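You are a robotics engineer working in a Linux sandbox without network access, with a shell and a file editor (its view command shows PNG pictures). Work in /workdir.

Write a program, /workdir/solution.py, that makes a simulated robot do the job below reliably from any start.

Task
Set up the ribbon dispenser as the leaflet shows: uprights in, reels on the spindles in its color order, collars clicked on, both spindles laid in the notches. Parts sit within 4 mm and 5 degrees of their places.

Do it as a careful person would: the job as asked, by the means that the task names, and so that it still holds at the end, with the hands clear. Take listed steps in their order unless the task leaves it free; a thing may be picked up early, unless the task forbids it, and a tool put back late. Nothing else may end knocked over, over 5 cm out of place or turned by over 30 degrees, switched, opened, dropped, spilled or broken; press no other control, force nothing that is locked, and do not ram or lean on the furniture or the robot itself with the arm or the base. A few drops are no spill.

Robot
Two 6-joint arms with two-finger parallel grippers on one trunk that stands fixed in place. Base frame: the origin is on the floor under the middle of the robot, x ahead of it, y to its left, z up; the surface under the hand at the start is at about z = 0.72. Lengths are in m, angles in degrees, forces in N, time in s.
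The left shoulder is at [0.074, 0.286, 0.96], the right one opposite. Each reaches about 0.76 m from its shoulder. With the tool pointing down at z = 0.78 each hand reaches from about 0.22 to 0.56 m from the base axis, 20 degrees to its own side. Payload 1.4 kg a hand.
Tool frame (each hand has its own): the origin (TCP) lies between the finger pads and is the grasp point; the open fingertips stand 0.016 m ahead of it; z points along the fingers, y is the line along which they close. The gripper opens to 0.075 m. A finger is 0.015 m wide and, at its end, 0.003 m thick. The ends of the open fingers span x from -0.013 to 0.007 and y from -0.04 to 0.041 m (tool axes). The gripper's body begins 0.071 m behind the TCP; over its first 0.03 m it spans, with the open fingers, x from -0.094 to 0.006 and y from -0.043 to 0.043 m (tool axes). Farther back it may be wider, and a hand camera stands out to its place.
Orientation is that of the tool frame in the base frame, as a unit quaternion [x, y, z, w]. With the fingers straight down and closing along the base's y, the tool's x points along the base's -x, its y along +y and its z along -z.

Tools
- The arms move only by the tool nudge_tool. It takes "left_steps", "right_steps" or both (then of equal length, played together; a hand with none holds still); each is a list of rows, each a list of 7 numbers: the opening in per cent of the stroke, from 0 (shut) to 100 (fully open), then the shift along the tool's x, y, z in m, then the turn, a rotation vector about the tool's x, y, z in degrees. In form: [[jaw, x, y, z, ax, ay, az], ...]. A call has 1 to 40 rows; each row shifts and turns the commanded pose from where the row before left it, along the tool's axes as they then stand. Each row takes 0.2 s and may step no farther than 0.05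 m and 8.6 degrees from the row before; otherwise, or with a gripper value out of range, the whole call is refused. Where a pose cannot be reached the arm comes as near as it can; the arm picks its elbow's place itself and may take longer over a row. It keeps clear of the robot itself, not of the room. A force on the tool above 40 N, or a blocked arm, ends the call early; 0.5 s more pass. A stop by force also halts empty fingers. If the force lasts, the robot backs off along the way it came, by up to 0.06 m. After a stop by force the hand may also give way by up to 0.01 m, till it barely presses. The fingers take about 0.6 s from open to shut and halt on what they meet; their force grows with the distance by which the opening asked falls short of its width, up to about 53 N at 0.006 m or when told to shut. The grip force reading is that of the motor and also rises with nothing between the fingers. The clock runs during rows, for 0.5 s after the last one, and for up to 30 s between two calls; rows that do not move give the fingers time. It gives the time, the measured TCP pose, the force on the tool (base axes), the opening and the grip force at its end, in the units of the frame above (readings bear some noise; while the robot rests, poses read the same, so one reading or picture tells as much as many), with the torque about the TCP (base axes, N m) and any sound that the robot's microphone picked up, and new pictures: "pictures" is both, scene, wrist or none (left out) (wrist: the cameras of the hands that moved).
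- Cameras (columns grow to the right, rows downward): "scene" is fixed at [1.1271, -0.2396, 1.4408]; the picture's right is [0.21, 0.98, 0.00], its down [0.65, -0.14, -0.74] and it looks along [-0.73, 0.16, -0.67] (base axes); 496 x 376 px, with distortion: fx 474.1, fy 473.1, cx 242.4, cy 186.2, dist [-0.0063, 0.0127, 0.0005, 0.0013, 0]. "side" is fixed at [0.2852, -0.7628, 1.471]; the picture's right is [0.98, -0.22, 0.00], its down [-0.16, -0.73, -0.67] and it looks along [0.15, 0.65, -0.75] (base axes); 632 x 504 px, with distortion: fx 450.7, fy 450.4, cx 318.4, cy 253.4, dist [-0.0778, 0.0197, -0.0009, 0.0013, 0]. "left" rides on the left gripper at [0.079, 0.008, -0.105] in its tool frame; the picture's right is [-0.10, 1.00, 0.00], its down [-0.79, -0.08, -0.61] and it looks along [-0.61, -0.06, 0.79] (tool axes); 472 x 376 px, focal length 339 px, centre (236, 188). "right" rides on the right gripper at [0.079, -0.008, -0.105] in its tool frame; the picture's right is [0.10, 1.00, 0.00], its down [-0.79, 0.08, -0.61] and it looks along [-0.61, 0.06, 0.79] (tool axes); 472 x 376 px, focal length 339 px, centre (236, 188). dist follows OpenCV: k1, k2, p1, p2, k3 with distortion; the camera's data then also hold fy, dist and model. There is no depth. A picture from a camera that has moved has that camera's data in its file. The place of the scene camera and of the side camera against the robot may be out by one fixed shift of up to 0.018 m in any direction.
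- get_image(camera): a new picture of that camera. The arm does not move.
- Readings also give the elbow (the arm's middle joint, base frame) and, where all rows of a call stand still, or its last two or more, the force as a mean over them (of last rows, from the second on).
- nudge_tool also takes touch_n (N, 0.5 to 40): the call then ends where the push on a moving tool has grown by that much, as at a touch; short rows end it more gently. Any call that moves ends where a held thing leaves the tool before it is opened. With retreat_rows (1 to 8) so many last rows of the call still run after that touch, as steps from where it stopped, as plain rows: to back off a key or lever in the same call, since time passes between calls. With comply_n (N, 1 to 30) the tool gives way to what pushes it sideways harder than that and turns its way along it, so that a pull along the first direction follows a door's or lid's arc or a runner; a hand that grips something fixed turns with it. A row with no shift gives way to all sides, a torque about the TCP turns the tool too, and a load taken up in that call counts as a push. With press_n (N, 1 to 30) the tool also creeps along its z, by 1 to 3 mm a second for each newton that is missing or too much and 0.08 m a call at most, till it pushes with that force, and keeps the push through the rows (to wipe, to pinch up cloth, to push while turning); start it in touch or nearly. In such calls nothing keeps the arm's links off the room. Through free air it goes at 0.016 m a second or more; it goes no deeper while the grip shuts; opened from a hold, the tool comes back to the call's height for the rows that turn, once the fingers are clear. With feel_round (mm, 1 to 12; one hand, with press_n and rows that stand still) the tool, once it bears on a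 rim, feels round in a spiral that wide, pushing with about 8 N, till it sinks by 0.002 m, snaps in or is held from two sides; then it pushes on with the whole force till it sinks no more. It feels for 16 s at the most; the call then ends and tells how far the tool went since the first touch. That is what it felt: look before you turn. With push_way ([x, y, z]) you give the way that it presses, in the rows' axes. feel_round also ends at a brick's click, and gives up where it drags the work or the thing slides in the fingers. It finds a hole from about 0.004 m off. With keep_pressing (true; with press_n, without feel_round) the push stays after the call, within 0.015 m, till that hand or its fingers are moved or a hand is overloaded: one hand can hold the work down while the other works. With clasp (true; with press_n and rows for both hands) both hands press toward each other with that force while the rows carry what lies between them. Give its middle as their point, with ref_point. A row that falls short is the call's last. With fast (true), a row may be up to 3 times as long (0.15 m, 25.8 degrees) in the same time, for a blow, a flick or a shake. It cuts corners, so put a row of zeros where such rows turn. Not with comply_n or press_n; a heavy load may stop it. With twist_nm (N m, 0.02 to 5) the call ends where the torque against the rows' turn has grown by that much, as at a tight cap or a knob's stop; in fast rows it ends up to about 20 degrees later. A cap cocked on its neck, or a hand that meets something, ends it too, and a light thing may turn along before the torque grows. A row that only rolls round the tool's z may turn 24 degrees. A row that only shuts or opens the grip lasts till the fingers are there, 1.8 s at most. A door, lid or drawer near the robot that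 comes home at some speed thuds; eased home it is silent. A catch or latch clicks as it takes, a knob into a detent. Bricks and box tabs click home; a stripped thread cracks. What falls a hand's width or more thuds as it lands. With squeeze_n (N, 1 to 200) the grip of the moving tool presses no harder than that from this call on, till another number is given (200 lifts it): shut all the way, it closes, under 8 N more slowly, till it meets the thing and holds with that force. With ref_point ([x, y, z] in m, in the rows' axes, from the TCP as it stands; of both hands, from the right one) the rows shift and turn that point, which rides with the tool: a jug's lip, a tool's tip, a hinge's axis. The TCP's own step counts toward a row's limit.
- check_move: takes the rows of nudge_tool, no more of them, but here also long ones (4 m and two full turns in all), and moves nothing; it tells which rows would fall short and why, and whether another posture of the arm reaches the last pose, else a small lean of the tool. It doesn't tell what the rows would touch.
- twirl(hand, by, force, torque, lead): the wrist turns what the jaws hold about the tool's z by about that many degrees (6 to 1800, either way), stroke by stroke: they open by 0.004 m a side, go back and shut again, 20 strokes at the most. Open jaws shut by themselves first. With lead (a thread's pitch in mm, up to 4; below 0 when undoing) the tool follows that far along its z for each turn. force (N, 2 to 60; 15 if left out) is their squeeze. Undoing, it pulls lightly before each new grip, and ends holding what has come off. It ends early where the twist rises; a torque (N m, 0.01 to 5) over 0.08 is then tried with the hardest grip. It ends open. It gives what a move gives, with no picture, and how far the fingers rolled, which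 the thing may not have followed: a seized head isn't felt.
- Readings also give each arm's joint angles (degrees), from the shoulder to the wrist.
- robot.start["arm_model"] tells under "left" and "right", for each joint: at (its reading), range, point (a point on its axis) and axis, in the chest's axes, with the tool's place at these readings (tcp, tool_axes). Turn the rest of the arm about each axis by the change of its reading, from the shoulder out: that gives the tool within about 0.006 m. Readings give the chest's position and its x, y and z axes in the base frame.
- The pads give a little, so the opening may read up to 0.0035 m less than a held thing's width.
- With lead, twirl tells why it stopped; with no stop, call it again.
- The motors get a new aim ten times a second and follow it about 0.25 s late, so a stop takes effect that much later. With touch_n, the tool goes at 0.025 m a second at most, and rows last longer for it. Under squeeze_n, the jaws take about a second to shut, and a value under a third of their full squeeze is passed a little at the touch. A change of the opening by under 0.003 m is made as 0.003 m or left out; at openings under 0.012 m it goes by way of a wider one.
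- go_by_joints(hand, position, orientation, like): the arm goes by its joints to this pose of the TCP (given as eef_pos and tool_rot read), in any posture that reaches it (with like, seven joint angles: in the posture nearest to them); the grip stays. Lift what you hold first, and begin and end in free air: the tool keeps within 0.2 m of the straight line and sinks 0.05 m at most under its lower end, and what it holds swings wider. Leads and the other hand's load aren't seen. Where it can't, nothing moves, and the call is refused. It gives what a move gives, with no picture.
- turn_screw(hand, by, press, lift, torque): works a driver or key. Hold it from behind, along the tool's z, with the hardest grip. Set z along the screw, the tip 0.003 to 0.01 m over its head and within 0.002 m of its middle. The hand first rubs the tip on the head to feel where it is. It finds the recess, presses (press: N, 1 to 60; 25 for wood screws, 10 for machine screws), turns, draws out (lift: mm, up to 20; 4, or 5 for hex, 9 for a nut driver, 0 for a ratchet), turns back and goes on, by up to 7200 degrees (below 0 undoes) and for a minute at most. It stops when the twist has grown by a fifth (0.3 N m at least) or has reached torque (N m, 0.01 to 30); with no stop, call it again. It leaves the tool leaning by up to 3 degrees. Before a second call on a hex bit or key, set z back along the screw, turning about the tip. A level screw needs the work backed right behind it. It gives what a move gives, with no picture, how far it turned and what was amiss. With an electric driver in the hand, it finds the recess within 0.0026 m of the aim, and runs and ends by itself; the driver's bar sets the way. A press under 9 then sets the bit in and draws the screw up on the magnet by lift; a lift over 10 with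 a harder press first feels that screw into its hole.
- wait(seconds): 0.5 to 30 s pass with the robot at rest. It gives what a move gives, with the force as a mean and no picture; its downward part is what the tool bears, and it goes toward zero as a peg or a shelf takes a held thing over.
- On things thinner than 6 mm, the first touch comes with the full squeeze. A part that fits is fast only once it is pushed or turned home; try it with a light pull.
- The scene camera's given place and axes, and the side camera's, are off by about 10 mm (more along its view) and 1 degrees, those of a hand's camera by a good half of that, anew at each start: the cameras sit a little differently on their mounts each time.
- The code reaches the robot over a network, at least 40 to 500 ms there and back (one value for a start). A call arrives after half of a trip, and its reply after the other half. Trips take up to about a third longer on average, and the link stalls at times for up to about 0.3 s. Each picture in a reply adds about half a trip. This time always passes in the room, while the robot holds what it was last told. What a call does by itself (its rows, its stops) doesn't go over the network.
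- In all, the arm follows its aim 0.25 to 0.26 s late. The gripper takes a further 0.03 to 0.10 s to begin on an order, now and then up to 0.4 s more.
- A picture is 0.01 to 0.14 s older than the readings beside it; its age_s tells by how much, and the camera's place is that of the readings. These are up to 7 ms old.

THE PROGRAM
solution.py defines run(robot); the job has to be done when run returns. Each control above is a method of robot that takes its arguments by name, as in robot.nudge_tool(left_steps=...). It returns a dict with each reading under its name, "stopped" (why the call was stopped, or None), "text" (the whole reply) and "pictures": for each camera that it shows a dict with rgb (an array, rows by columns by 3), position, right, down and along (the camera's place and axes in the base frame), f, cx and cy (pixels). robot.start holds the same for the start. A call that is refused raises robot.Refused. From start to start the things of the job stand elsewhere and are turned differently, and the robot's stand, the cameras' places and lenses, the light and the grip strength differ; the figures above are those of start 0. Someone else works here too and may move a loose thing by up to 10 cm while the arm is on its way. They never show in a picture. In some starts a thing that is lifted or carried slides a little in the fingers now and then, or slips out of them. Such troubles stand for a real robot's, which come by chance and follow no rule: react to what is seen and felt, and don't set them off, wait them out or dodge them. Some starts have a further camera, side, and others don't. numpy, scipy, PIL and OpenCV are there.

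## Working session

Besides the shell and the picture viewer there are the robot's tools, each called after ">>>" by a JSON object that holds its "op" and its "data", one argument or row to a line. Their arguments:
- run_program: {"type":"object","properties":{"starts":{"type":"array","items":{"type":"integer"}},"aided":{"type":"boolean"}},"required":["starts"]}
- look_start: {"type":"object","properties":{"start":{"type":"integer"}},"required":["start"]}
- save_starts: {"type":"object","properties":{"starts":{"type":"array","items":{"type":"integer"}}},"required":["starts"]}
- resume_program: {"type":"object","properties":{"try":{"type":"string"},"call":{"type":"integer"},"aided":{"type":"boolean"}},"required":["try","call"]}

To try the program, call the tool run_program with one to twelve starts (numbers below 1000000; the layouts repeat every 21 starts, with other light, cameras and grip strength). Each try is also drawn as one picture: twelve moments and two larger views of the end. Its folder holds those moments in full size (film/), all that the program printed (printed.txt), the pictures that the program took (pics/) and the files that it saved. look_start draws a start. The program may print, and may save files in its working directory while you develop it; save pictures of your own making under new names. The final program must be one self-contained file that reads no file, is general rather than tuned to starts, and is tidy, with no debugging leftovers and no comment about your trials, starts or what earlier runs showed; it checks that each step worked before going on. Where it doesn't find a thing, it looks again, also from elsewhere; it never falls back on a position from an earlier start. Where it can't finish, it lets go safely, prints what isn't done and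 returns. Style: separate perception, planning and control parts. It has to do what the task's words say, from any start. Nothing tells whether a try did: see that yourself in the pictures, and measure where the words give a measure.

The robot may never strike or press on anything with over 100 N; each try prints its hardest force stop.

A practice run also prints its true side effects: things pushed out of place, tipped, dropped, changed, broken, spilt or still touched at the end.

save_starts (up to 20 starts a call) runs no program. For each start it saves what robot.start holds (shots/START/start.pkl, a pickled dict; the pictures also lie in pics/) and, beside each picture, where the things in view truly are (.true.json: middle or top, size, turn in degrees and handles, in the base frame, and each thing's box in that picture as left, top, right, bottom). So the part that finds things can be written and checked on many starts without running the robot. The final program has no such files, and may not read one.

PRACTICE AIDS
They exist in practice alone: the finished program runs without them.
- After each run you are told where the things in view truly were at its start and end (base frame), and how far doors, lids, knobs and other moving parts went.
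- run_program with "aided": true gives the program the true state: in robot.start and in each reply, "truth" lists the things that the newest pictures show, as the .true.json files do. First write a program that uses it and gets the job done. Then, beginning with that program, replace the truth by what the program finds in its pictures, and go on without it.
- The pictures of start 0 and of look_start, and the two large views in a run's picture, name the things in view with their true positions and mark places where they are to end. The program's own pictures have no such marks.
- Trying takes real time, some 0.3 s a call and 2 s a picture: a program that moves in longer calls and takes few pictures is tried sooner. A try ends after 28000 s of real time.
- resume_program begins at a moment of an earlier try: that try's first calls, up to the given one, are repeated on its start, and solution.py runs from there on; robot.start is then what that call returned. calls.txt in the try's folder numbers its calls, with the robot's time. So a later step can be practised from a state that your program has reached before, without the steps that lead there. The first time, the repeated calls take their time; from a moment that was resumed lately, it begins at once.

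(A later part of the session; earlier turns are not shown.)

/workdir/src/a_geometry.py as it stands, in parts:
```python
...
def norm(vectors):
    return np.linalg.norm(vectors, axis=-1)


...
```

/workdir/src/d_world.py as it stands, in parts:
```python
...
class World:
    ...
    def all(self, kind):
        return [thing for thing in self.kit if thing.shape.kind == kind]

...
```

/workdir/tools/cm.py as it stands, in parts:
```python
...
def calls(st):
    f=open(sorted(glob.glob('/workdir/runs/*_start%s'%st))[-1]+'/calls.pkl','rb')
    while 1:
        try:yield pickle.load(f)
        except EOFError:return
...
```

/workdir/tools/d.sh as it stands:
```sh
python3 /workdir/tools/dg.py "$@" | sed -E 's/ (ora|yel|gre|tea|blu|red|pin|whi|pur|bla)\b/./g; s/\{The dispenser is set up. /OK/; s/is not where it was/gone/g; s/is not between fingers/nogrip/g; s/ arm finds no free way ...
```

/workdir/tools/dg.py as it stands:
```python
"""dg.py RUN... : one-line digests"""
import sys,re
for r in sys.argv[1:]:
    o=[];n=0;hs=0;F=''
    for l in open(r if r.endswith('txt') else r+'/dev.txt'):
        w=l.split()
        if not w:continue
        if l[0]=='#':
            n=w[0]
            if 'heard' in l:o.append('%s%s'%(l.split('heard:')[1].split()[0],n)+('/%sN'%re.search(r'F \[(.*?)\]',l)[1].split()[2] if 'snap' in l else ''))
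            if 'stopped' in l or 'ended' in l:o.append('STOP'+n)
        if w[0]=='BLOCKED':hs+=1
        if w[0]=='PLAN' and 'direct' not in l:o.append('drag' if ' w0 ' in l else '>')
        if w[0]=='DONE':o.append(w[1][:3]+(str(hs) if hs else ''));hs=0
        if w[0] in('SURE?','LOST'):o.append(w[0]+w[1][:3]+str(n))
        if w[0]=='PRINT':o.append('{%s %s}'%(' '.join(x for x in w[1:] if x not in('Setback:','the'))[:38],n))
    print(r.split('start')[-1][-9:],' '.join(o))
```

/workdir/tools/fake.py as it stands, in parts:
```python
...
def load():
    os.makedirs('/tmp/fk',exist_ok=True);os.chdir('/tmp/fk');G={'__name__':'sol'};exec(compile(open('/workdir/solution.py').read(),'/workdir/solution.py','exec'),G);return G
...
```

>>> {"op": "run_program", "data": {
  "starts": [168,171,173,174,175,176,178,180,182,183,186,188],
  "aided": true
}}

```text
start 168: the program ran to its end; ended at 1253 s after 537 calls; force stops 0; side effects: none; picture: runs/024_start168/film.png
truly, at the start (base frame, m): ribbon dispenser base middle [0.5, -0.07, 0.731], turned -90.0 degrees; notched upright middle [0.404, 0.27, 0.765], turned -68.0 degrees; notched upright middle [0.444, 0.287, 0.765], turned -68.0 degrees; ribbon spindle middle [0.647, 0.109, 0.731], turned -37.0 degrees; satin reel middle [0.319, -0.042, 0.733], turned -83.0 degrees; satin reel middle [0.293, -0.486, 0.733], turned 45.0 degrees; satin reel middle [0.641, -0.078, 0.733], turned -132.0 degrees; satin reel middle [0.309, -0.227, 0.733], turned -112.0 degrees; satin reel middle [0.655, 0.034, 0.733], turned -175.0 degrees; ribbon spindle middle [0.361, 0.056, 0.731], turned -70.0 degrees; satin reel middle [0.417, -0.327, 0.733], turned 135.0 degrees; satin reel middle [0.3,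 -0.14, 0.733], turned -86.0 degrees; satin reel middle [0.538, -0.322, 0.733], turned 64.0 degrees; satin reel middle [0.263, 0.059, 0.733], turned 105.0 degrees; satin reel middle [0.31, -0.378, 0.733], turned -95.0 degrees; spindle collar middle [0.468, -0.219, 0.726], turned 51.0 degrees
truly, at the end (base frame, m): ribbon dispenser base middle [0.5, -0.07, 0.731], turned -90.0 degrees; notched upright middle [0.5, -0.154, 0.765], turned 0.0 degrees; notched upright middle [0.5, 0.014, 0.765], turned 0.0 degrees; ribbon spindle middle [0.462, -0.071, 0.786], turned 180.0 degrees; satin reel middle [0.463, -0.016, 0.785], turned 180.0 degrees; satin reel middle [0.462, -0.042, 0.784], turned 0.0 degrees; satin reel middle [0.462, -0.07, 0.784], turned -179.0 degrees; satin reel middle [0.463, -0.097, 0.785], turned 180.0 degrees; satin reel middle [0.462, -0.123, 0.785], turned 0.0 degrees; ribbon spindle middle [0.539, -0.071, 0.786], turned 0.0 degrees; satin reel middle [0.539, -0.015, 0.784], turned 180.0 degrees; satin reel middle [0.539, -0.042, 0.784], turned 180.0 degrees; satin reel middle [0.539, -0.07, 0.785], turned 0.0 degrees; satin reel middle [0.539, -0.096, 0.784], turned 0.0 degrees; satin reel middle [0.539, -0.122, 0.784], turned 0.0 degrees; spindle collar middle [0.462, -0.142, 0.786], turned 0.0 degrees
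The dispenser is set up.

start 171: the program ran to its end; ended at 1352 s after 543 calls; force stops 0; side effects: none; picture: runs/024_start171/film.png
truly, at the start (base frame, m): ribbon dispenser base middle [0.5, 0.03, 0.731], turned -90.0 degrees; notched upright middle [0.277, 0.315, 0.765], turned -92.0 degrees; notched upright middle [0.321, 0.313, 0.765], turned -92.0 degrees; ribbon spindle middle [0.553, 0.369, 0.731], turned 87.0 degrees; satin reel middle [0.289, 0.024, 0.733], turned -151.0 degrees; satin reel middle [0.435, -0.131, 0.733], turned 175.0 degrees; satin reel middle [0.656, 0.055, 0.733], turned -73.0 degrees; satin reel middle [0.299, -0.074, 0.733], turned -17.0 degrees; satin reel middle [0.654, -0.192, 0.733], turned 176.0 degrees; ribbon spindle middle [0.653, 0.199, 0.731], turned 17.0 degrees; satin reel middle [0.651, -0.051, 0.733], turned 142.0 degrees; satin reel middle [0.284, -0.366, 0.733], turned 157.0 degrees; satin reel middle [0.41, -0.228, 0.733], turned -19.0 degrees; satin reel middle [0.339, 0.178, 0.733], turned 173.0 degrees; satin reel middle [0.262, -0.192, 0.733], turned -110.0 degrees; spindle collar middle [0.331, -0.221, 0.726], turned -101.0 degrees
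truly, at the end (base frame, m): ribbon dispenser base middle [0.5, 0.03, 0.731], turned -90.0 degrees; notched upright middle [0.5, -0.054, 0.765], turned 180.0 degrees; notched upright middle [0.5, 0.114, 0.765], turned 180.0 degrees; ribbon spindle middle [0.537, 0.029, 0.786], turned 0.0 degrees; satin reel middle [0.463, 0.084, 0.784], turned -180.0 degrees; satin reel middle [0.462, 0.058, 0.784], turned -180.0 degrees; satin reel middle [0.462, 0.031, 0.785], turned -179.0 degrees; satin reel middle [0.462, 0.003, 0.785], turned -1.0 degrees; satin reel middle [0.463, -0.023, 0.784], turned 180.0 degrees; ribbon spindle middle [0.462, 0.028, 0.786], turned 0.0 degrees; satin reel middle [0.537, 0.084, 0.784], turned 180.0 degrees; satin reel middle [0.537, 0.058, 0.785], turned 0.0 degrees; satin reel middle [0.537, 0.032, 0.785], turned 180.0 degrees; satin reel middle [0.537, 0.004, 0.784], turned 0.0 degrees; satin reel middle [0.537, -0.023, 0.784], turned 180.0 degrees; spindle collar middle [0.537, -0.042, 0.786], turned 180.0 degrees
The dispenser is set up.

start 173: the simulator could not run this start; take another

start 174: the program ran to its end; ended at 1719 s after 636 calls; force stops 0; side effects: none; picture: runs/024_start174/film.png
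truly, at the start (base frame, m): ribbon dispenser base middle [0.552, 0.09, 0.731], turned -85.0 degrees; notched upright middle [0.347, 0.33, 0.765], turned -73.0 degrees; notched upright middle [0.389, 0.343, 0.765], turned -73.0 degrees; ribbon spindle middle [0.677, 0.164, 0.731], turned -136.0 degrees; satin reel middle [0.285, 0.108, 0.733], turned -77.0 degrees; satin reel middle [0.429, -0.094, 0.733], turned -103.0 degrees; satin reel middle [0.617, -0.19, 0.733], turned 128.0 degrees; satin reel middle [0.331, -0.074, 0.733], turned -100.0 degrees; satin reel middle [0.56, -0.09, 0.733], turned -83.0 degrees; ribbon spindle middle [0.581, 0.383, 0.731], turned 102.0 degrees; satin reel middle [0.512, -0.19, 0.733], turned -95.0 degrees; satin reel middle [0.338, 0.027, 0.733], turned -91.0 degrees; satin reel middle [0.401, -0.194, 0.733], turned -86.0 degrees; satin reel middle [0.321, 0.205, 0.733], turned -93.0 degrees; satin reel middle [0.312, -0.171, 0.733], turned -23.0 degrees; spindle collar middle [0.713, 0.009, 0.726], turned -167.0 degrees
truly, at the end (base frame, m): ribbon dispenser base middle [0.552, 0.09, 0.731], turned -85.0 degrees; notched upright middle [0.559, 0.006, 0.765], turned 5.0 degrees; notched upright middle [0.546, 0.173, 0.765], turned 5.0 degrees; ribbon spindle middle [0.514, 0.086, 0.786], turned 5.0 degrees; satin reel middle [0.51, 0.142, 0.784], turned 5.0 degrees; satin reel middle [0.512, 0.116, 0.784], turned -175.0 degrees; satin reel middle [0.515, 0.087, 0.784], turned -175.0 degrees; satin reel middle [0.517, 0.061, 0.785], turned 5.0 degrees; satin reel middle [0.519, 0.035, 0.784], turned -175.0 degrees; ribbon spindle middle [0.591, 0.093, 0.786], turned -175.0 degrees; satin reel middle [0.587, 0.149,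 0.785], turned -175.0 degrees; satin reel middle [0.588, 0.123, 0.785], turned -175.0 degrees; satin reel middle [0.59, 0.097, 0.784], turned -175.0 degrees; satin reel middle [0.593, 0.068, 0.785], turned -176.0 degrees; satin reel middle [0.595, 0.042, 0.784], turned 5.0 degrees; spindle collar middle [0.597, 0.023, 0.786], turned -175.0 degrees
The dispenser is set up.

start 175: the program ran to its end; ended at 1416 s after 536 calls; force stops 0; side effects: none; picture: runs/024_start175/film.png
truly, at the start (base frame, m): ribbon dispenser base middle [0.596, -0.028, 0.731], turned 86.0 degrees; notched upright middle [0.295, 0.236, 0.765], turned -95.0 degrees; notched upright middle [0.339, 0.231, 0.765], turned -95.0 degrees; ribbon spindle middle [0.236, 0.201, 0.731], turned -4.0 degrees; satin reel middle [0.355, -0.025, 0.733], turned 90.0 degrees; satin reel middle [0.564, -0.302, 0.733], turned 149.0 degrees; satin reel middle [0.539, -0.204, 0.733], turned 83.0 degrees; satin reel middle [0.285, -0.218, 0.733], turned -96.0 degrees; satin reel middle [0.648, -0.255, 0.733], turned 179.0 degrees; ribbon spindle middle [0.585, 0.125, 0.731], turned 91.0 degrees; satin reel middle [0.374, -0.167, 0.733], turned 43.0 degrees; satin reel middle [0.252, -0.044, 0.733], turned -23.0 degrees; satin reel middle [0.401, -0.299, 0.733], turned 123.0 degrees; satin reel middle [0.405, 0.111, 0.733], turned 4.0 degrees; satin reel middle [0.309, -0.364, 0.733], turned -165.0 degrees; spindle collar middle [0.43, 0.326, 0.726], turned 97.0 degrees
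truly, at the end (base frame, m): ribbon dispenser base middle [0.597, -0.028, 0.731], turned 86.0 degrees; notched upright middle [0.59, -0.111, 0.765], turned 176.0 degrees; notched upright middle [0.602, 0.055, 0.765], turned -4.0 degrees; ribbon spindle middle [0.634, -0.029, 0.786], turned -4.0 degrees; satin reel middle [0.562, 0.03, 0.784], turned 176.0 degrees; satin reel middle [0.56, 0.004, 0.784], turned -4.0 degrees; satin reel middle [0.558, -0.024, 0.784], turned 176.0 degrees; satin reel middle [0.556, -0.051, 0.784], turned -4.0 degrees; satin reel middle [0.555, -0.077, 0.784], turned 176.0 degrees; ribbon spindle middle [0.558, -0.025, 0.786], turned 176.0 degrees; satin reel middle [0.638, 0.027, 0.784], turned -4.0 degrees; satin reel middle [0.637, 0.001, 0.784], turned -4.0 degrees; satin reel middle [0.634, -0.025, 0.784], turned 176.0 degrees; satin reel middle [0.632, -0.053, 0.784], turned 176.0 degrees; satin reel middle [0.63, -0.08, 0.784], turned 176.0 degrees; spindle collar middle [0.629, -0.099, 0.786], turned -4.0 degrees
The dispenser is set up.

start 176: the program ran to its end; ended at 1406 s after 554 calls; force stops 0; side effects: none; picture: runs/024_start176/film.png
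truly, at the start (base frame, m): ribbon dispenser base middle [0.45, 0.08, 0.731], turned -90.0 degrees; notched upright middle [0.246, 0.392, 0.765], turned -100.0 degrees; notched upright middle [0.289, 0.385, 0.765], turned -100.0 degrees; ribbon spindle middle [0.481, 0.23, 0.731], turned -95.0 degrees; satin reel middle [0.305, 0.056, 0.733], turned -128.0 degrees; satin reel middle [0.319, -0.047, 0.733], turned -101.0 degrees; satin reel middle [0.6, -0.062, 0.733], turned 144.0 degrees; satin reel middle [0.212, -0.071, 0.733], turned -42.0 degrees; satin reel middle [0.552, -0.191, 0.733], turned 160.0 degrees; ribbon spindle middle [0.628, 0.093, 0.731], turned 1.0 degrees; satin reel middle [0.36, -0.164, 0.733], turned -148.0 degrees; satin reel middle [0.211, 0.027, 0.733], turned -19.0 degrees; satin reel middle [0.252, -0.317, 0.733], turned 27.0 degrees; satin reel middle [0.269, 0.174, 0.733], turned 123.0 degrees; satin reel middle [0.264, -0.218, 0.733], turned -71.0 degrees; spindle collar middle [0.525, -0.112, 0.726], turned 175.0 degrees
truly, at the end (base frame, m): ribbon dispenser base middle [0.45, 0.08, 0.731], turned -90.0 degrees; notched upright middle [0.45, -0.004, 0.765], turned 180.0 degrees; notched upright middle [0.45, 0.164, 0.765], turned 180.0 degrees; ribbon spindle middle [0.489, 0.08, 0.786], turned 0.0 degrees; satin reel middle [0.412, 0.135, 0.784], turned 180.0 degrees; satin reel middle [0.412, 0.109, 0.784], turned 0.0 degrees; satin reel middle [0.412, 0.081, 0.784], turned -179.0 degrees; satin reel middle [0.412, 0.055, 0.784], turned 0.0 degrees; satin reel middle [0.412, 0.028, 0.784], turned -180.0 degrees; ribbon spindle middle [0.412, 0.08, 0.786], turned 0.0 degrees; satin reel middle [0.489, 0.134, 0.784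], turned 180.0 degrees; satin reel middle [0.489, 0.108, 0.784], turned 180.0 degrees; satin reel middle [0.489, 0.081, 0.785], turned 0.0 degrees; satin reel middle [0.488, 0.054, 0.784], turned 0.0 degrees; satin reel middle [0.489, 0.028, 0.784], turned 180.0 degrees; spindle collar middle [0.412, 0.009, 0.786], turned 180.0 degrees
The dispenser is set up.

start 178: the program ran to its end; ended at 1329 s after 554 calls; force stops 0; side effects: none; picture: runs/024_start178/film.png
truly, at the start (base frame, m): ribbon dispenser base middle [0.5, -0.07, 0.731], turned -90.0 degrees; notched upright middle [0.278, 0.196, 0.765], turned -102.0 degrees; notched upright middle [0.321, 0.187, 0.765], turned -102.0 degrees; ribbon spindle middle [0.658, -0.031, 0.731], turned 10.0 degrees; satin reel middle [0.26, 0.007, 0.733], turned -160.0 degrees; satin reel middle [0.382, -0.269, 0.733], turned -86.0 degrees; satin reel middle [0.662, -0.25, 0.733], turned 179.0 degrees; satin reel middle [0.296, -0.273, 0.733], turned -73.0 degrees; satin reel middle [0.461, -0.327, 0.733], turned 81.0 degrees; ribbon spindle middle [0.478, 0.071, 0.731], turned -93.0 degrees; satin reel middle [0.571, -0.239, 0.733], turned -152.0 degrees; satin reel middle [0.37, -0.178, 0.733], turned -95.0 degrees; satin reel middle [0.309, -0.433, 0.733], turned -72.0 degrees; satin reel middle [0.58, 0.264, 0.733], turned -131.0 degrees; satin reel middle [0.463, -0.24, 0.733], turned 171.0 degrees; spindle collar middle [0.389, 0.284, 0.726], turned -79.0 degrees
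truly, at the end (base frame, m): ribbon dispenser base middle [0.5, -0.07, 0.731], turned -90.0 degrees; notched upright middle [0.5, -0.154, 0.765], turned 180.0 degrees; notched upright middle [0.501, 0.014, 0.765], turned 0.0 degrees; ribbon spindle middle [0.463, -0.07, 0.786], turned 0.0 degrees; satin reel middle [0.462, -0.015, 0.784], turned -180.0 degrees; satin reel middle [0.462, -0.041, 0.784], turned 0.0 degrees; satin reel middle [0.463, -0.068, 0.785], turned -178.0 degrees; satin reel middle [0.463, -0.096, 0.785], turned 0.0 degrees; satin reel middle [0.463, -0.122, 0.785], turned -180.0 degrees; ribbon spindle middle [0.538, -0.072, 0.786], turned 0.0 degrees; satin reel middle [0.539, -0.016, 0.784], turned 180.0 degrees; satin reel middle [0.539, -0.043, 0.784], turned -180.0 degrees; satin reel middle [0.538, -0.071, 0.784], turned 180.0 degrees; satin reel middle [0.538, -0.097, 0.785], turned 180.0 degrees; satin reel middle [0.539, -0.123, 0.784], turned 180.0 degrees; spindle collar middle [0.538, -0.142, 0.786], turned 180.0 degrees
The dispenser is set up.

start 180: the program ran to its end; ended at 1783 s after 659 calls; force stops 0; side effects: none; picture: runs/024_start180/film.png
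truly, at the start (base frame, m): ribbon dispenser base middle [0.6, -0.02, 0.731], turned -90.0 degrees; notched upright middle [0.374, 0.255, 0.765], turned -89.0 degrees; notched upright middle [0.418, 0.256, 0.765], turned -89.0 degrees; ribbon spindle middle [0.388, 0.142, 0.731], turned -98.0 degrees; satin reel middle [0.456, -0.252, 0.733], turned 167.0 degrees; satin reel middle [0.775, -0.205, 0.733], turned -171.0 degrees; satin reel middle [0.551, -0.275, 0.733], turned 96.0 degrees; satin reel middle [0.359, -0.107, 0.733], turned -150.0 degrees; satin reel middle [0.568, -0.181, 0.733], turned -82.0 degrees; ribbon spindle middle [0.753, 0.083, 0.731], turned -24.0 degrees; satin reel middle [0.736, -0.079, 0.733], turned 92.0 degrees; satin reel middle [0.449, -0.103, 0.733], turned -91.0 degrees; satin reel middle [0.652, -0.195, 0.733], turned 93.0 degrees; satin reel middle [0.552, 0.305, 0.733], turned 161.0 degrees; satin reel middle [0.41, -0.42, 0.733], turned -138.0 degrees; spindle collar middle [0.386, -0.019, 0.726], turned -24.0 degrees
truly, at the end (base frame, m): ribbon dispenser base middle [0.6, -0.02, 0.731], turned -90.0 degrees; notched upright middle [0.601, -0.104, 0.765], turned -180.0 degrees; notched upright middle [0.601, 0.063, 0.765], turned 0.0 degrees; ribbon spindle middle [0.64, -0.019, 0.786], turned 0.0 degrees; satin reel middle [0.564, 0.033, 0.784], turned -180.0 degrees; satin reel middle [0.564, 0.007, 0.784], turned -180.0 degrees; satin reel middle [0.564, -0.019, 0.784], turned 0.0 degrees; satin reel middle [0.563, -0.047, 0.785], turned 179.0 degrees; satin reel middle [0.564, -0.074, 0.784], turned 0.0 degrees; ribbon spindle middle [0.563, -0.022, 0.786], turned 0.0 degrees; satin reel middle [0.64, 0.037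, 0.784], turned 0.0 degrees; satin reel middle [0.64, 0.011, 0.784], turned 180.0 degrees; satin reel middle [0.64, -0.016, 0.784], turned -1.0 degrees; satin reel middle [0.639, -0.043, 0.784], turned 0.0 degrees; satin reel middle [0.64, -0.071, 0.784], turned 180.0 degrees; spindle collar middle [0.563, -0.093, 0.786], turned 0.0 degrees
The dispenser is set up.

start 182: the program ran to its end; ended at 1664 s after 619 calls; force stops 0; side effects: none; picture: runs/024_start182/film.png
truly, at the start (base frame, m): ribbon dispenser base middle [0.654, 0.006, 0.731], turned 138.0 degrees; notched upright middle [0.364, 0.236, 0.765], turned -101.0 degrees; notched upright middle [0.407, 0.227, 0.765], turned -101.0 degrees; ribbon spindle middle [0.727, 0.236, 0.731], turned 54.0 degrees; satin reel middle [0.373, 0.072, 0.733], turned -94.0 degrees; satin reel middle [0.422, -0.363, 0.733], turned 74.0 degrees; satin reel middle [0.644, -0.186, 0.733], turned 101.0 degrees; satin reel middle [0.418, -0.176, 0.733], turned -79.0 degrees; satin reel middle [0.734, -0.29, 0.733], turned 105.0 degrees; ribbon spindle middle [0.575, 0.262, 0.731], turned -178.0 degrees; satin reel middle [0.607, -0.286, 0.733], turned -154.0 degrees; satin reel middle [0.39, -0.018, 0.733], turned -83.0 degrees; satin reel middle [0.518, -0.211, 0.733], turned -89.0 degrees; satin reel middle [0.468, 0.1, 0.733], turned 2.0 degrees; satin reel middle [0.366, -0.271, 0.733], turned -90.0 degrees; spindle collar middle [0.48, -0.069, 0.726], turned -14.0 degrees
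truly, at the end (base frame, m): ribbon dispenser base middle [0.656, 0.007, 0.731], turned 138.0 degrees; notched upright middle [0.719, -0.048, 0.765], turned -132.0 degrees; notched upright middle [0.594, 0.063, 0.765], turned -132.0 degrees; ribbon spindle middle [0.631, -0.02, 0.786], turned 48.0 degrees; satin reel middle [0.589, 0.017, 0.784], turned -132.0 degrees; satin reel middle [0.609, 0.0, 0.784], turned -132.0 degrees; satin reel middle [0.628, -0.018, 0.784], turned 48.0 degrees; satin reel middle [0.649, -0.037, 0.784], turned 47.0 degrees; satin reel middle [0.669, -0.054, 0.785], turned -132.0 degrees; ribbon spindle middle [0.68, 0.038, 0.786], turned 48.0 degrees; satin reel middle [0.639, 0.074, 0.784], turned -132.0 degrees; satin reel middle [0.658, 0.057, 0.784], turned -132.0 degrees; satin reel middle [0.678, 0.04, 0.784], turned -132.0 degrees; satin reel middle [0.699, 0.021, 0.784], turned -132.0 degrees; satin reel middle [0.719, 0.004, 0.784], turned -132.0 degrees; spindle collar middle [0.684, -0.067, 0.786], turned 48.0 degrees
The dispenser is set up.

start 183: the program ran to its end; ended at 1519 s after 600 calls; force stops 0; side effects: none; picture: runs/024_start183/film.png
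truly, at the start (base frame, m): ribbon dispenser base middle [0.48, 0.006, 0.731], turned 175.0 degrees; notched upright middle [0.288, 0.28, 0.765], turned -90.0 degrees; notched upright middle [0.332, 0.28, 0.765], turned -90.0 degrees; ribbon spindle middle [0.25, 0.029, 0.726], turned 88.0 degrees; satin reel middle [0.267, 0.162, 0.733], turned -103.0 degrees; satin reel middle [0.385, -0.142, 0.733], turned -90.0 degrees; satin reel middle [0.644, 0.162, 0.733], turned 175.0 degrees; satin reel middle [0.299, -0.201, 0.733], turned 112.0 degrees; satin reel middle [0.656, -0.082, 0.733], turned -4.0 degrees; ribbon spindle middle [0.635, 0.054, 0.731], turned 155.0 degrees; satin reel middle [0.432, -0.225, 0.733], turned -53.0 degrees; satin reel middle [0.276, -0.042, 0.733], turned -58.0 degrees; satin reel middle [0.64, -0.196, 0.733], turned 112.0 degrees; satin reel middle [0.479, 0.354, 0.733], turned 145.0 degrees; satin reel middle [0.27, -0.314, 0.733], turned -28.0 degrees; spindle collar middle [0.337, 0.131, 0.726], turned -111.0 degrees
truly, at the end (base frame, m): ribbon dispenser base middle [0.473, 0.006, 0.731], turned 174.0 degrees; notched upright middle [0.556, -0.002, 0.765], turned -96.0 degrees; notched upright middle [0.39, 0.015, 0.765], turned -96.0 degrees; ribbon spindle middle [0.477, 0.044, 0.786], turned 84.0 degrees; satin reel middle [0.414, -0.025, 0.784], turned -96.0 degrees; satin reel middle [0.44, -0.028, 0.784], turned -96.0 degrees; satin reel middle [0.466, -0.03, 0.785], turned 84.0 degrees; satin reel middle [0.494, -0.033, 0.785], turned 83.0 degrees; satin reel middle [0.521, -0.036, 0.784], turned 84.0 degrees; ribbon spindle middle [0.469, -0.03, 0.786], turned 84.0 degrees; satin reel middle [0.422, 0.05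, 0.784], turned -96.0 degrees; satin reel middle [0.447, 0.047, 0.784], turned -96.0 degrees; satin reel middle [0.474, 0.044, 0.784], turned 83.0 degrees; satin reel middle [0.502, 0.042, 0.785], turned 84.0 degrees; satin reel middle [0.528, 0.039, 0.784], turned 84.0 degrees; spindle collar middle [0.54, -0.038, 0.786], turned -96.0 degrees
The dispenser is set up.

start 186: the program ran to its end; ended at 1643 s after 658 calls; force stops 0; side effects: none; picture: runs/024_start186/film.png
truly, at the start (base frame, m): ribbon dispenser base middle [0.503, 0.02, 0.731], turned -89.0 degrees; notched upright middle [0.269, 0.299, 0.765], turned -82.0 degrees; notched upright middle [0.313, 0.305, 0.765], turned -82.0 degrees; ribbon spindle middle [0.607, 0.151, 0.731], turned -109.0 degrees; satin reel middle [0.362, -0.087, 0.733], turned -148.0 degrees; satin reel middle [0.303, -0.32, 0.733], turned 104.0 degrees; satin reel middle [0.655, -0.055, 0.733], turned -166.0 degrees; satin reel middle [0.258, -0.132, 0.733], turned -179.0 degrees; satin reel middle [0.513, -0.149, 0.733], turned 179.0 degrees; ribbon spindle middle [0.516, 0.356, 0.731], turned 93.0 degrees; satin reel middle [0.536, -0.247, 0.733], turned 60.0 degrees; satin reel middle [0.259, -0.044, 0.733], turned 117.0 degrees; satin reel middle [0.41, -0.212, 0.733], turned -122.0 degrees; satin reel middle [0.325, 0.065, 0.733], turned 61.0 degrees; satin reel middle [0.287, -0.221, 0.733], turned -126.0 degrees; spindle collar middle [0.631, 0.041, 0.726], turned -10.0 degrees
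truly, at the end (base frame, m): ribbon dispenser base middle [0.503, 0.021, 0.731], turned -89.0 degrees; notched upright middle [0.504, -0.063, 0.765], turned 1.0 degrees; notched upright middle [0.502, 0.104, 0.765], turned 1.0 degrees; ribbon spindle middle [0.466, 0.022, 0.786], turned 1.0 degrees; satin reel middle [0.465, 0.078, 0.784], turned -179.0 degrees; satin reel middle [0.466, 0.052, 0.784], turned -179.0 degrees; satin reel middle [0.466, 0.025, 0.784], turned -179.0 degrees; satin reel middle [0.466, -0.002, 0.784], turned -179.0 degrees; satin reel middle [0.467, -0.029, 0.785], turned -179.0 degrees; ribbon spindle middle [0.542, 0.02, 0.786], turned -179.0 degrees; satin reel middle [0.541, 0.075, 0.784], turned 1.0 degrees; satin reel middle [0.542, 0.049, 0.784], turned -180.0 degrees; satin reel middle [0.542, 0.023, 0.784], turned -179.0 degrees; satin reel middle [0.542, -0.004, 0.784], turned 0.0 degrees; satin reel middle [0.542, -0.032, 0.784], turned -179.0 degrees; spindle collar middle [0.467, -0.048, 0.786], turned 1.0 degrees
The dispenser is set up.

start 188: the program ran to its end; ended at 1360 s after 530 calls; force stops 0; side effects: none; picture: runs/024_start188/film.png
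truly, at the start (base frame, m): ribbon dispenser base middle [0.5, -0.02, 0.731], turned -90.0 degrees; notched upright middle [0.273, 0.246, 0.765], turned -96.0 degrees; notched upright middle [0.317, 0.241, 0.765], turned -96.0 degrees; ribbon spindle middle [0.644, 0.036, 0.731], turned -151.0 degrees; satin reel middle [0.29, -0.033, 0.733], turned -106.0 degrees; satin reel middle [0.393, -0.214, 0.733], turned -167.0 degrees; satin reel middle [0.662, -0.226, 0.733], turned -155.0 degrees; satin reel middle [0.306, -0.209, 0.733], turned 84.0 degrees; satin reel middle [0.52, -0.176, 0.733], turned -89.0 degrees; ribbon spindle middle [0.66, 0.124, 0.731], turned -180.0 degrees; satin reel middle [0.531, -0.285, 0.733], turned 16.0 degrees; satin reel middle [0.341, -0.12, 0.733], turned -171.0 degrees; satin reel middle [0.411, -0.308, 0.733], turned -76.0 degrees; satin reel middle [0.305, 0.063, 0.733], turned 88.0 degrees; satin reel middle [0.3, -0.302, 0.733], turned -142.0 degrees; spindle collar middle [0.385, -0.003, 0.726], turned 18.0 degrees
truly, at the end (base frame, m): ribbon dispenser base middle [0.5, -0.02, 0.731], turned -90.0 degrees; notched upright middle [0.5, -0.104, 0.765], turned -180.0 degrees; notched upright middle [0.5, 0.064, 0.765], turned 0.0 degrees; ribbon spindle middle [0.539, -0.021, 0.786], turned -180.0 degrees; satin reel middle [0.462, 0.036, 0.784], turned -180.0 degrees; satin reel middle [0.462, 0.01, 0.784], turned -180.0 degrees; satin reel middle [0.462, -0.017, 0.784], turned -180.0 degrees; satin reel middle [0.463, -0.045, 0.784], turned -180.0 degrees; satin reel middle [0.462, -0.071, 0.784], turned 0.0 degrees; ribbon spindle middle [0.462, -0.019, 0.786], turned -180.0 degrees; satin reel middle [0.538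, 0.034, 0.784], turned 0.0 degrees; satin reel middle [0.539, 0.008, 0.784], turned -180.0 degrees; satin reel middle [0.539, -0.018, 0.784], turned -180.0 degrees; satin reel middle [0.539, -0.047, 0.785], turned 0.0 degrees; satin reel middle [0.539, -0.073, 0.784], turned -180.0 degrees; spindle collar middle [0.539, -0.092, 0.786], turned 0.0 degrees
The dispenser is set up.
```

```bash
cd /workdir; bash tools/d.sh runs/024_start* 2>&1 | sed 's/SURE?spi#[0-9]*//g; s/  */ /g' | cut -c1-330; ls runs/024_start175 runs/024_start175/film
```

```text
168 > spi > upr upr spi..... spi. >. >... col snap#417/18.6N > col snap#469/15.N spi spi spi spi OK#537}
171 upr upr > spi >. >.... > spi.... >. col snap#420/19.2N col snap#459/18.5N > spi spi spi spi OK#543}
174 > spi drag col upr upr > spi >..... spi.. >... > col snap#429/17.9N > col snap#489/15.2N > {spindle does not go in #566} spi3 spi spi spi OK#636}
175 upr1 upr spi. {yellow reel gone #128} SURE?yel#128 LOSTyel#136.... > spi SURE?pin#274. >. >.. >. col snap#429/20.N col snap#467/17.7N > spi spi spi spi OK#536}
176 upr upr spi >. >... {blue reel gone #202} SURE?blu#202. > spi.. >. >. >. col snap#421/21.N col snap#466/21.8N > spi spi spi spi OK#554}
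178 upr3 upr spi >..... > spi >.. >.. >. col snap#447/18.N col snap#492/14.3N spi spi spi spi OK#554}
180 > drag. > SURE?pin#70 LOSTpin#75 spi drag. > upr SURE?blu#150 SURE?upr#152 upr spi > SURE?pin#208.... > SURE?pin#303. > spi > SURE?pin#372. >. >.. >. col snap#532/19.8N col snap#569/11.1N > spi > spi spi spi OK#659}
182 drag. upr upr spi >.. >... > spi. > SURE?bla#315. > SURE?bla#349. {purple reel gone #354} SURE?pur#354 LOSTpur#362 > SURE?bla#398. >. col snap#471/21.6N col snap#519/9.8N > spi > spi spi spi OK#619}
183 > spi upr upr > {spindle has slid in fingers #115} > spi.. >... > spi >.... >. col snap#471/19.8N col snap#514/17.7N > spi spi spi spi OK#600}
186 upr upr > SURE?pin#111 spi > SURE?ora#126 LOSTora#133 SURE?tea#133 LOSTtea#140..... spi.. >... col snap#399/23.2N col snap#434/17.2N > {spindle does not go in #516} {spindle does not go in #580} spi6 spi spi spi OK#658}
188 > spi upr upr spi..... > spi.. >.. >. col snap#405/19.3N col snap#442/18.3N > spi spi spi spi OK#530}
runs/024_start175:
calls.pkl
calls.txt
dev.txt
film
film.png
fits.pkl
pics
printed.txt
solution.py

runs/024_start175/film:
00_0s.png
01_35s.png
02_115s.png
03_163s.png
04_239s.png
05_338s.png
06_476s.png
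07_661s.png
08_911s.png
09_1070s.png
10_1258s.png
11_1416s.png
```

View /workdir/runs/024_start175/film.png

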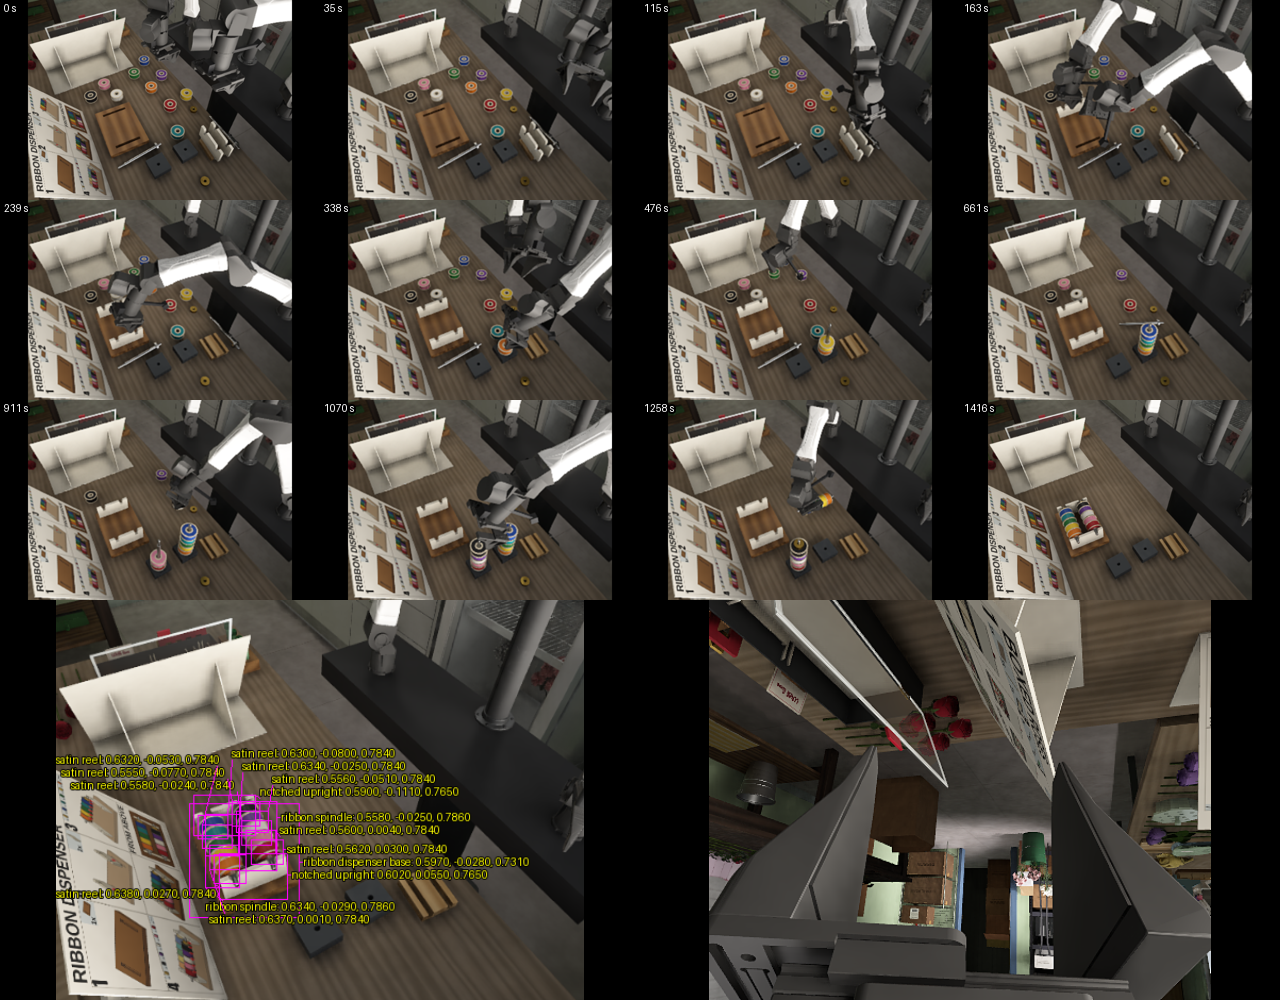

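```bash
cd /workdir && cat > tools/t60.py <<'E'
"""best rectified views of the leaflet and of the base's faces"""
import pickle,cv2,sys,numpy as np
from numpy.linalg import norm
def views(run):
    f=open(run+'/calls.pkl','rb');base=None
    while 1:
        try:name,k,r=pickle.load(f)
        except EOFError:return
        base=next((t for t in r.get('truth',[]) if t['name'].endswith('base')),base)
        for c,p in (r.get('pictures') or {}).items():yield p,base
def proj(p,P):
    d=P-np.array(p['position']);z=d@p['along'];return np.c_[d@p['right']/z*p['f']+p['cx'],d@p['down']/z*p['f']+p['cy']],z
rows=[]
for run in sys.argv[1:]:
    best={}
    for p,b in views(run):
        c=np.array(b['centre']);a=np.radians(b['yaw']);ex=np.array([np.cos(a),np.sin(a),0]);ey=np.cross([0,0,1],ex);Z=np.array([0,0,1.])
        Q={i:np.array([c+n*h+t*w*s+Z*.02*u for s,u in((-1,1),(1,1),(1,-1),(-1,-1))]) for i,(n,h,w) in enumerate(((ey,.08,.115),(-ey,.08,.115),(ex,.11,.085),(-ex,.11,.085))) for t in [np.cross(Z,n)]}
        for i,q in Q.items():
            uv,z=proj(p,q)
            if (z>0).all() and (uv>0).all() and (uv<[2*p['cx'],2*p['cy']*.62]).all():
                A=cv2.contourArea(np.float32(uv),True)
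                if A>best.get(i,(0,))[0]:best[i]=(A,p,uv)
    rows.append(np.hstack([cv2.warpPerspective(cv2.imdecode(best[i][1]['rgb'],1),cv2.getPerspectiveTransform(np.float32(best[i][2]),np.float32([[0,0],[300,0],[300,60],[0,60]])),(300,60)) if i in best else np.zeros((60,300,3),np.uint8) for i in range(4)]))
cv2.imwrite('/workdir/v/a.jpg',np.vstack(rows)[...,::-1])
E
python3 tools/t60.py runs/024_start{175,168,183,182} runs/023_start{148,156,164}; ls v | head -50 | tr '\n' ' '
```

```text
a.jpg a.png a1.jpg b.jpg c.jpg 
```

View /workdir/v/a.jpg

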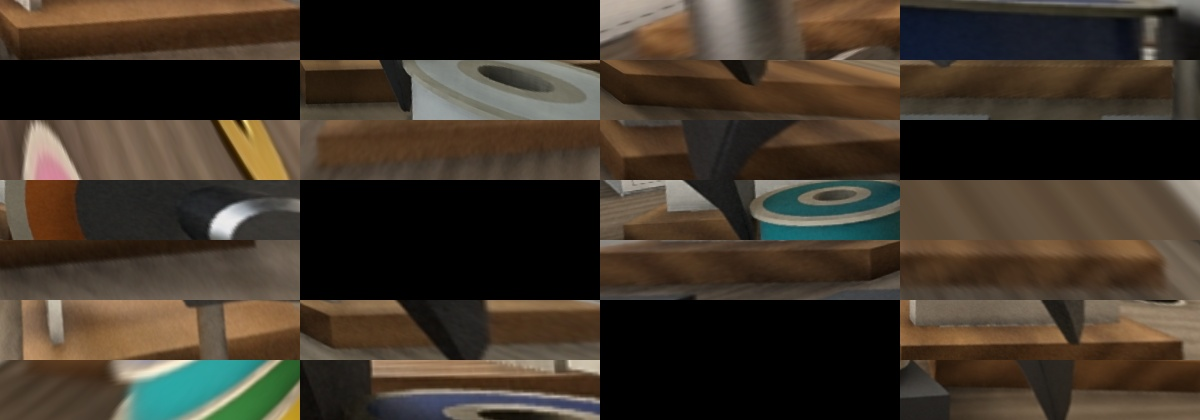

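```bash
cd /workdir && python3 - <<'E'
import pickle,cv2,glob,numpy as np
T=[];seen=set()
for run in sorted(glob.glob('runs/02[234]_start*'))[::-1]:
    n=int(run.split('start')[1])
    if n%21 in seen:continue
    try:f=open(run+'/calls.pkl','rb')
    except:continue
    seen.add(n%21);best=(0,);b=None
    for i in range(23):
        name,k,r=pickle.load(f);b=b or next(t for t in r['truth'] if t['name'].endswith('base'))
        for c,p in (r.get('pictures') or {}).items():
            if c in('left','right'):
                P=np.array(b['centre'])+[.235,-.07,.06];d=P-p['position'];z=d@p['along'];u,v=d@p['right']/z*p['f']+p['cx'],d@p['down']/z*p['f']+p['cy']
                s=min(u,2*p['cx']-u,v,260-v,90)*(z>0)+d[0]/np.linalg.norm(d)*30
                if z>0 and s>best[0]:best=(s,p,u,v,z)
    s,p,u,v,z=best;im=cv2.imdecode(p['rgb'],1);ang=np.degrees(np.arctan2(-p['down'][1],-p['right'][1]))
    M=cv2.getRotationMatrix2D((u,v),ang,z*2.1);M[:,2]+=[125-u,65-v];t=cv2.warpAffine(im,M,(250,130));cv2.putText(t,str(n%21),(2,14),0,.5,(255,255,0),2);T.append(t)
cv2.imwrite('v/a.jpg',np.vstack([np.hstack(T[i:i+5]) for i in range(0,20,5)])[...,::-1])
E
```

```text
(no output)
```

View /workdir/v/a.jpg

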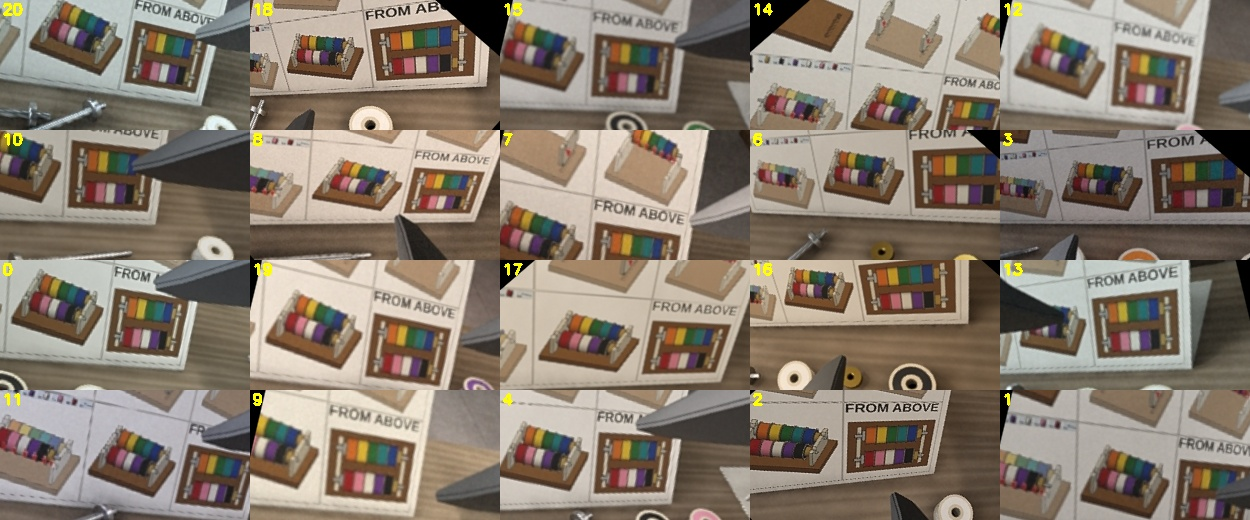

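```bash
cd /workdir && python3 - <<'E'
import pickle,cv2,glob,numpy as np
C=[];D=[]
for run in sorted(glob.glob('runs/024_start*')):
    try:f=open(run+'/calls.pkl','rb')
    except:continue
    b=None;c1=[];c2=[]
    for i in range(2000):
        try:name,k,r=pickle.load(f)
        except EOFError:break
        b=b or next(t for t in r['truth'] if t['name'].endswith('base'))
        for c,p in (r.get('pictures') or {}).items():
            if c in('left','right'):
                for L,off,m in((c1,[.255,.14,.16],60),(c2,[0,0,.011],90)):
                    d=np.array(b['centre'])+off-p['position'];z=d@p['along'];u,v=d@p['right']/z*p['f']+p['cx'],d@p['down']/z*p['f']+p['cy']
                    if z>0 and min(u,2*p['cx']-u,v,250-v)>m and (L is c1 or i<90):L.append((np.linalg.norm(d)**2/abs(d[0 if L is c1 else 2]),p,u,v,z))
    C+=sorted(c1,key=lambda x:x[0])[:1];D+=sorted(c2,key=lambda x:x[0])[:1]
R=[]
for L,s in((C,6),(D,4)):
    T=[]
    for _,p,u,v,z in sorted(L,key=lambda x:x[0])[:3]:
        M=cv2.getRotationMatrix2D((u,v),np.degrees(np.arctan2(-p['down'][1],-p['right'][1])),z*s);M[:,2]+=[200-u,150-v];T.append(cv2.warpAffine(cv2.imdecode(p['rgb'],1),M,(400,300),flags=cv2.INTER_CUBIC))
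    R.append(np.hstack(T))
cv2.imwrite('v/a.jpg',np.vstack(R)[...,::-1])
E
```

```text
(no output)
```

View /workdir/v/a.jpg

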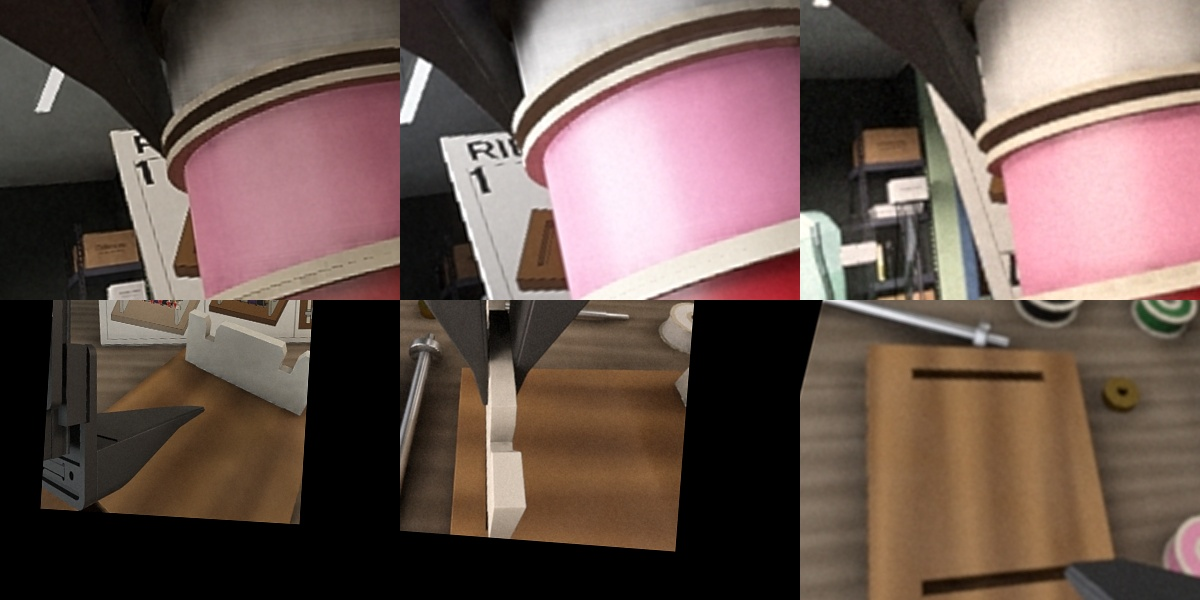

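```bash
cd /workdir && for a in "186 480 516" "186 540 580" "174 525 566"; do echo == $a; ./s $a 'lack\|see .* True 0\.[0-9]*([0-9.]*) n' | grep "PLAN\|trace\|BLOCK\|HEIGHT\|see spi\|see base" | awk '/HEIGHT/{h=$0;next} /BLOCKED/{print h;next} {print}' | cut -c1-130; done
```

```text
== 186 480 516
 see base True 0.76(1.3) 0.82(1.4) 0.82(1.4) 0.82(1.4) 0.82(1.4) 0.82(1.4) 0.82(1.4) 0.82(1.4) 0.82(1.4) 0.82(1.4) 0.82(1.4) n76  
 trace spindle True 0.55 0.59 moved [0 0 0] err[-7.4 -6.1 -0.7] tilt91/90
 see base True 0.95(2.4) n326  err[-7.6 -2.1 -0.1] 
 trace spindle True 0.69 0.82 moved [0 -0.2 -0.1] err[-7.1 -6.2 -1] tilt91/90

 see base True 0.84(2.0) 0.84(1.4) 0.82(1.3) 0.82(1.3) 0.82(1.3) 0.82(1.3) 0.82(1.3) 0.82(1.3) 0.82(1.3) 0.82(1.3) 0.82(1.3) n76  
 trace spindle True 0.54 0.58 moved [0 0 0] err[-6.5 -6.6 -1.6] tilt91/90
 see base True 0.95(1.3) n330  err[-7.7 -3.1 -0.1] 
 trace spindle True 0.69 0.86 moved [0 -2.1 0.5] err[-6.5 -8.7 -1.5] tilt91/92

 see base True 0.84(1.4) 0.84(1.1) 0.84(1.0) 0.84(1.0) 0.84(1.0) 0.84(1.0) 0.84(1.0) 0.84(1.0) 0.84(1.0) 0.84(1.0) 0.84(1.0) n66  
 trace spindle True 0.30 0.41 moved [0.9 3.3 -3.2] err[-7.7 -7 -4.5] tilt99/98
== 186 540 580

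 see base True 0.89(1.1) n70  err[-7.2 -2.6 -0.1] 
 trace spindle True 0.54 0.58 moved [0 0 0] err[-6 -5.9 0.3] tilt93/90
 see base True 0.96(1.8) n320  err[-7.2 -2.6 -0.1] 
 trace spindle True 0.69 0.81 moved [0.2 -0.2 0.3] err[-6 -6 0.4] tilt93/90

 see base True 0.83(1.5) 0.83(1.0) 0.83(0.9) 0.69(1.0) 0.83(0.9) 0.83(0.9) 0.83(0.9) 0.83(0.9) 0.83(0.9) 0.83(0.9) 0.83(0.9) n52  
 trace spindle True 0.51 0.57 moved [0 0 0] err[-5.7 -5.4 -0] tilt94/91
 see base True 0.93(2.3) n321  err[-7.2 -2.6 -0.1] 
 trace spindle True 0.68 0.80 moved [-0.4 -2.4 0.6] err[-6.1 -7.8 0.7] tilt94/91

 see base True 0.78(1.9) 0.75(0.8) 0.75(0.7) 0.75(0.7) 0.72(0.7) 0.75(0.7) 0.72(0.7) 0.75(0.7) 0.75(0.7) 0.75(0.7) 0.72(0.7) n60  
 trace spindle True 0.50 0.57 moved [0 0 0] err[-5.3 -6.6 -0.4] tilt92/90
== 174 525 566

 trace spindle True 0.52 0.54 moved [0 0 0] err[1.3 -10 0.5] tilt94/91
 see base True 0.88(0.8) n296  err[-0.5 -6.2 -0.1] 
 trace spindle True 0.60 0.66 moved [0 0 0] err[1 -10.1 0.4] tilt94/91

 see base True 0.85(2.3) n30  err[-0.4 -6.2 -0.1] 
 trace spindle True 0.54 0.56 moved [0 0 0] err[0.3 -10 -0.1] tilt93/90
 see base True 0.87(2.9) n311  err[-0.4 -6.2 -0.1] 
 trace spindle True 0.59 0.61 moved [0 0 0] err[0.3 -10 -0] tilt93/90

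 trace spindle True 0.53 0.54 moved [0 0 0] err[1.1 -9.7 -0.1] tilt94/91
```

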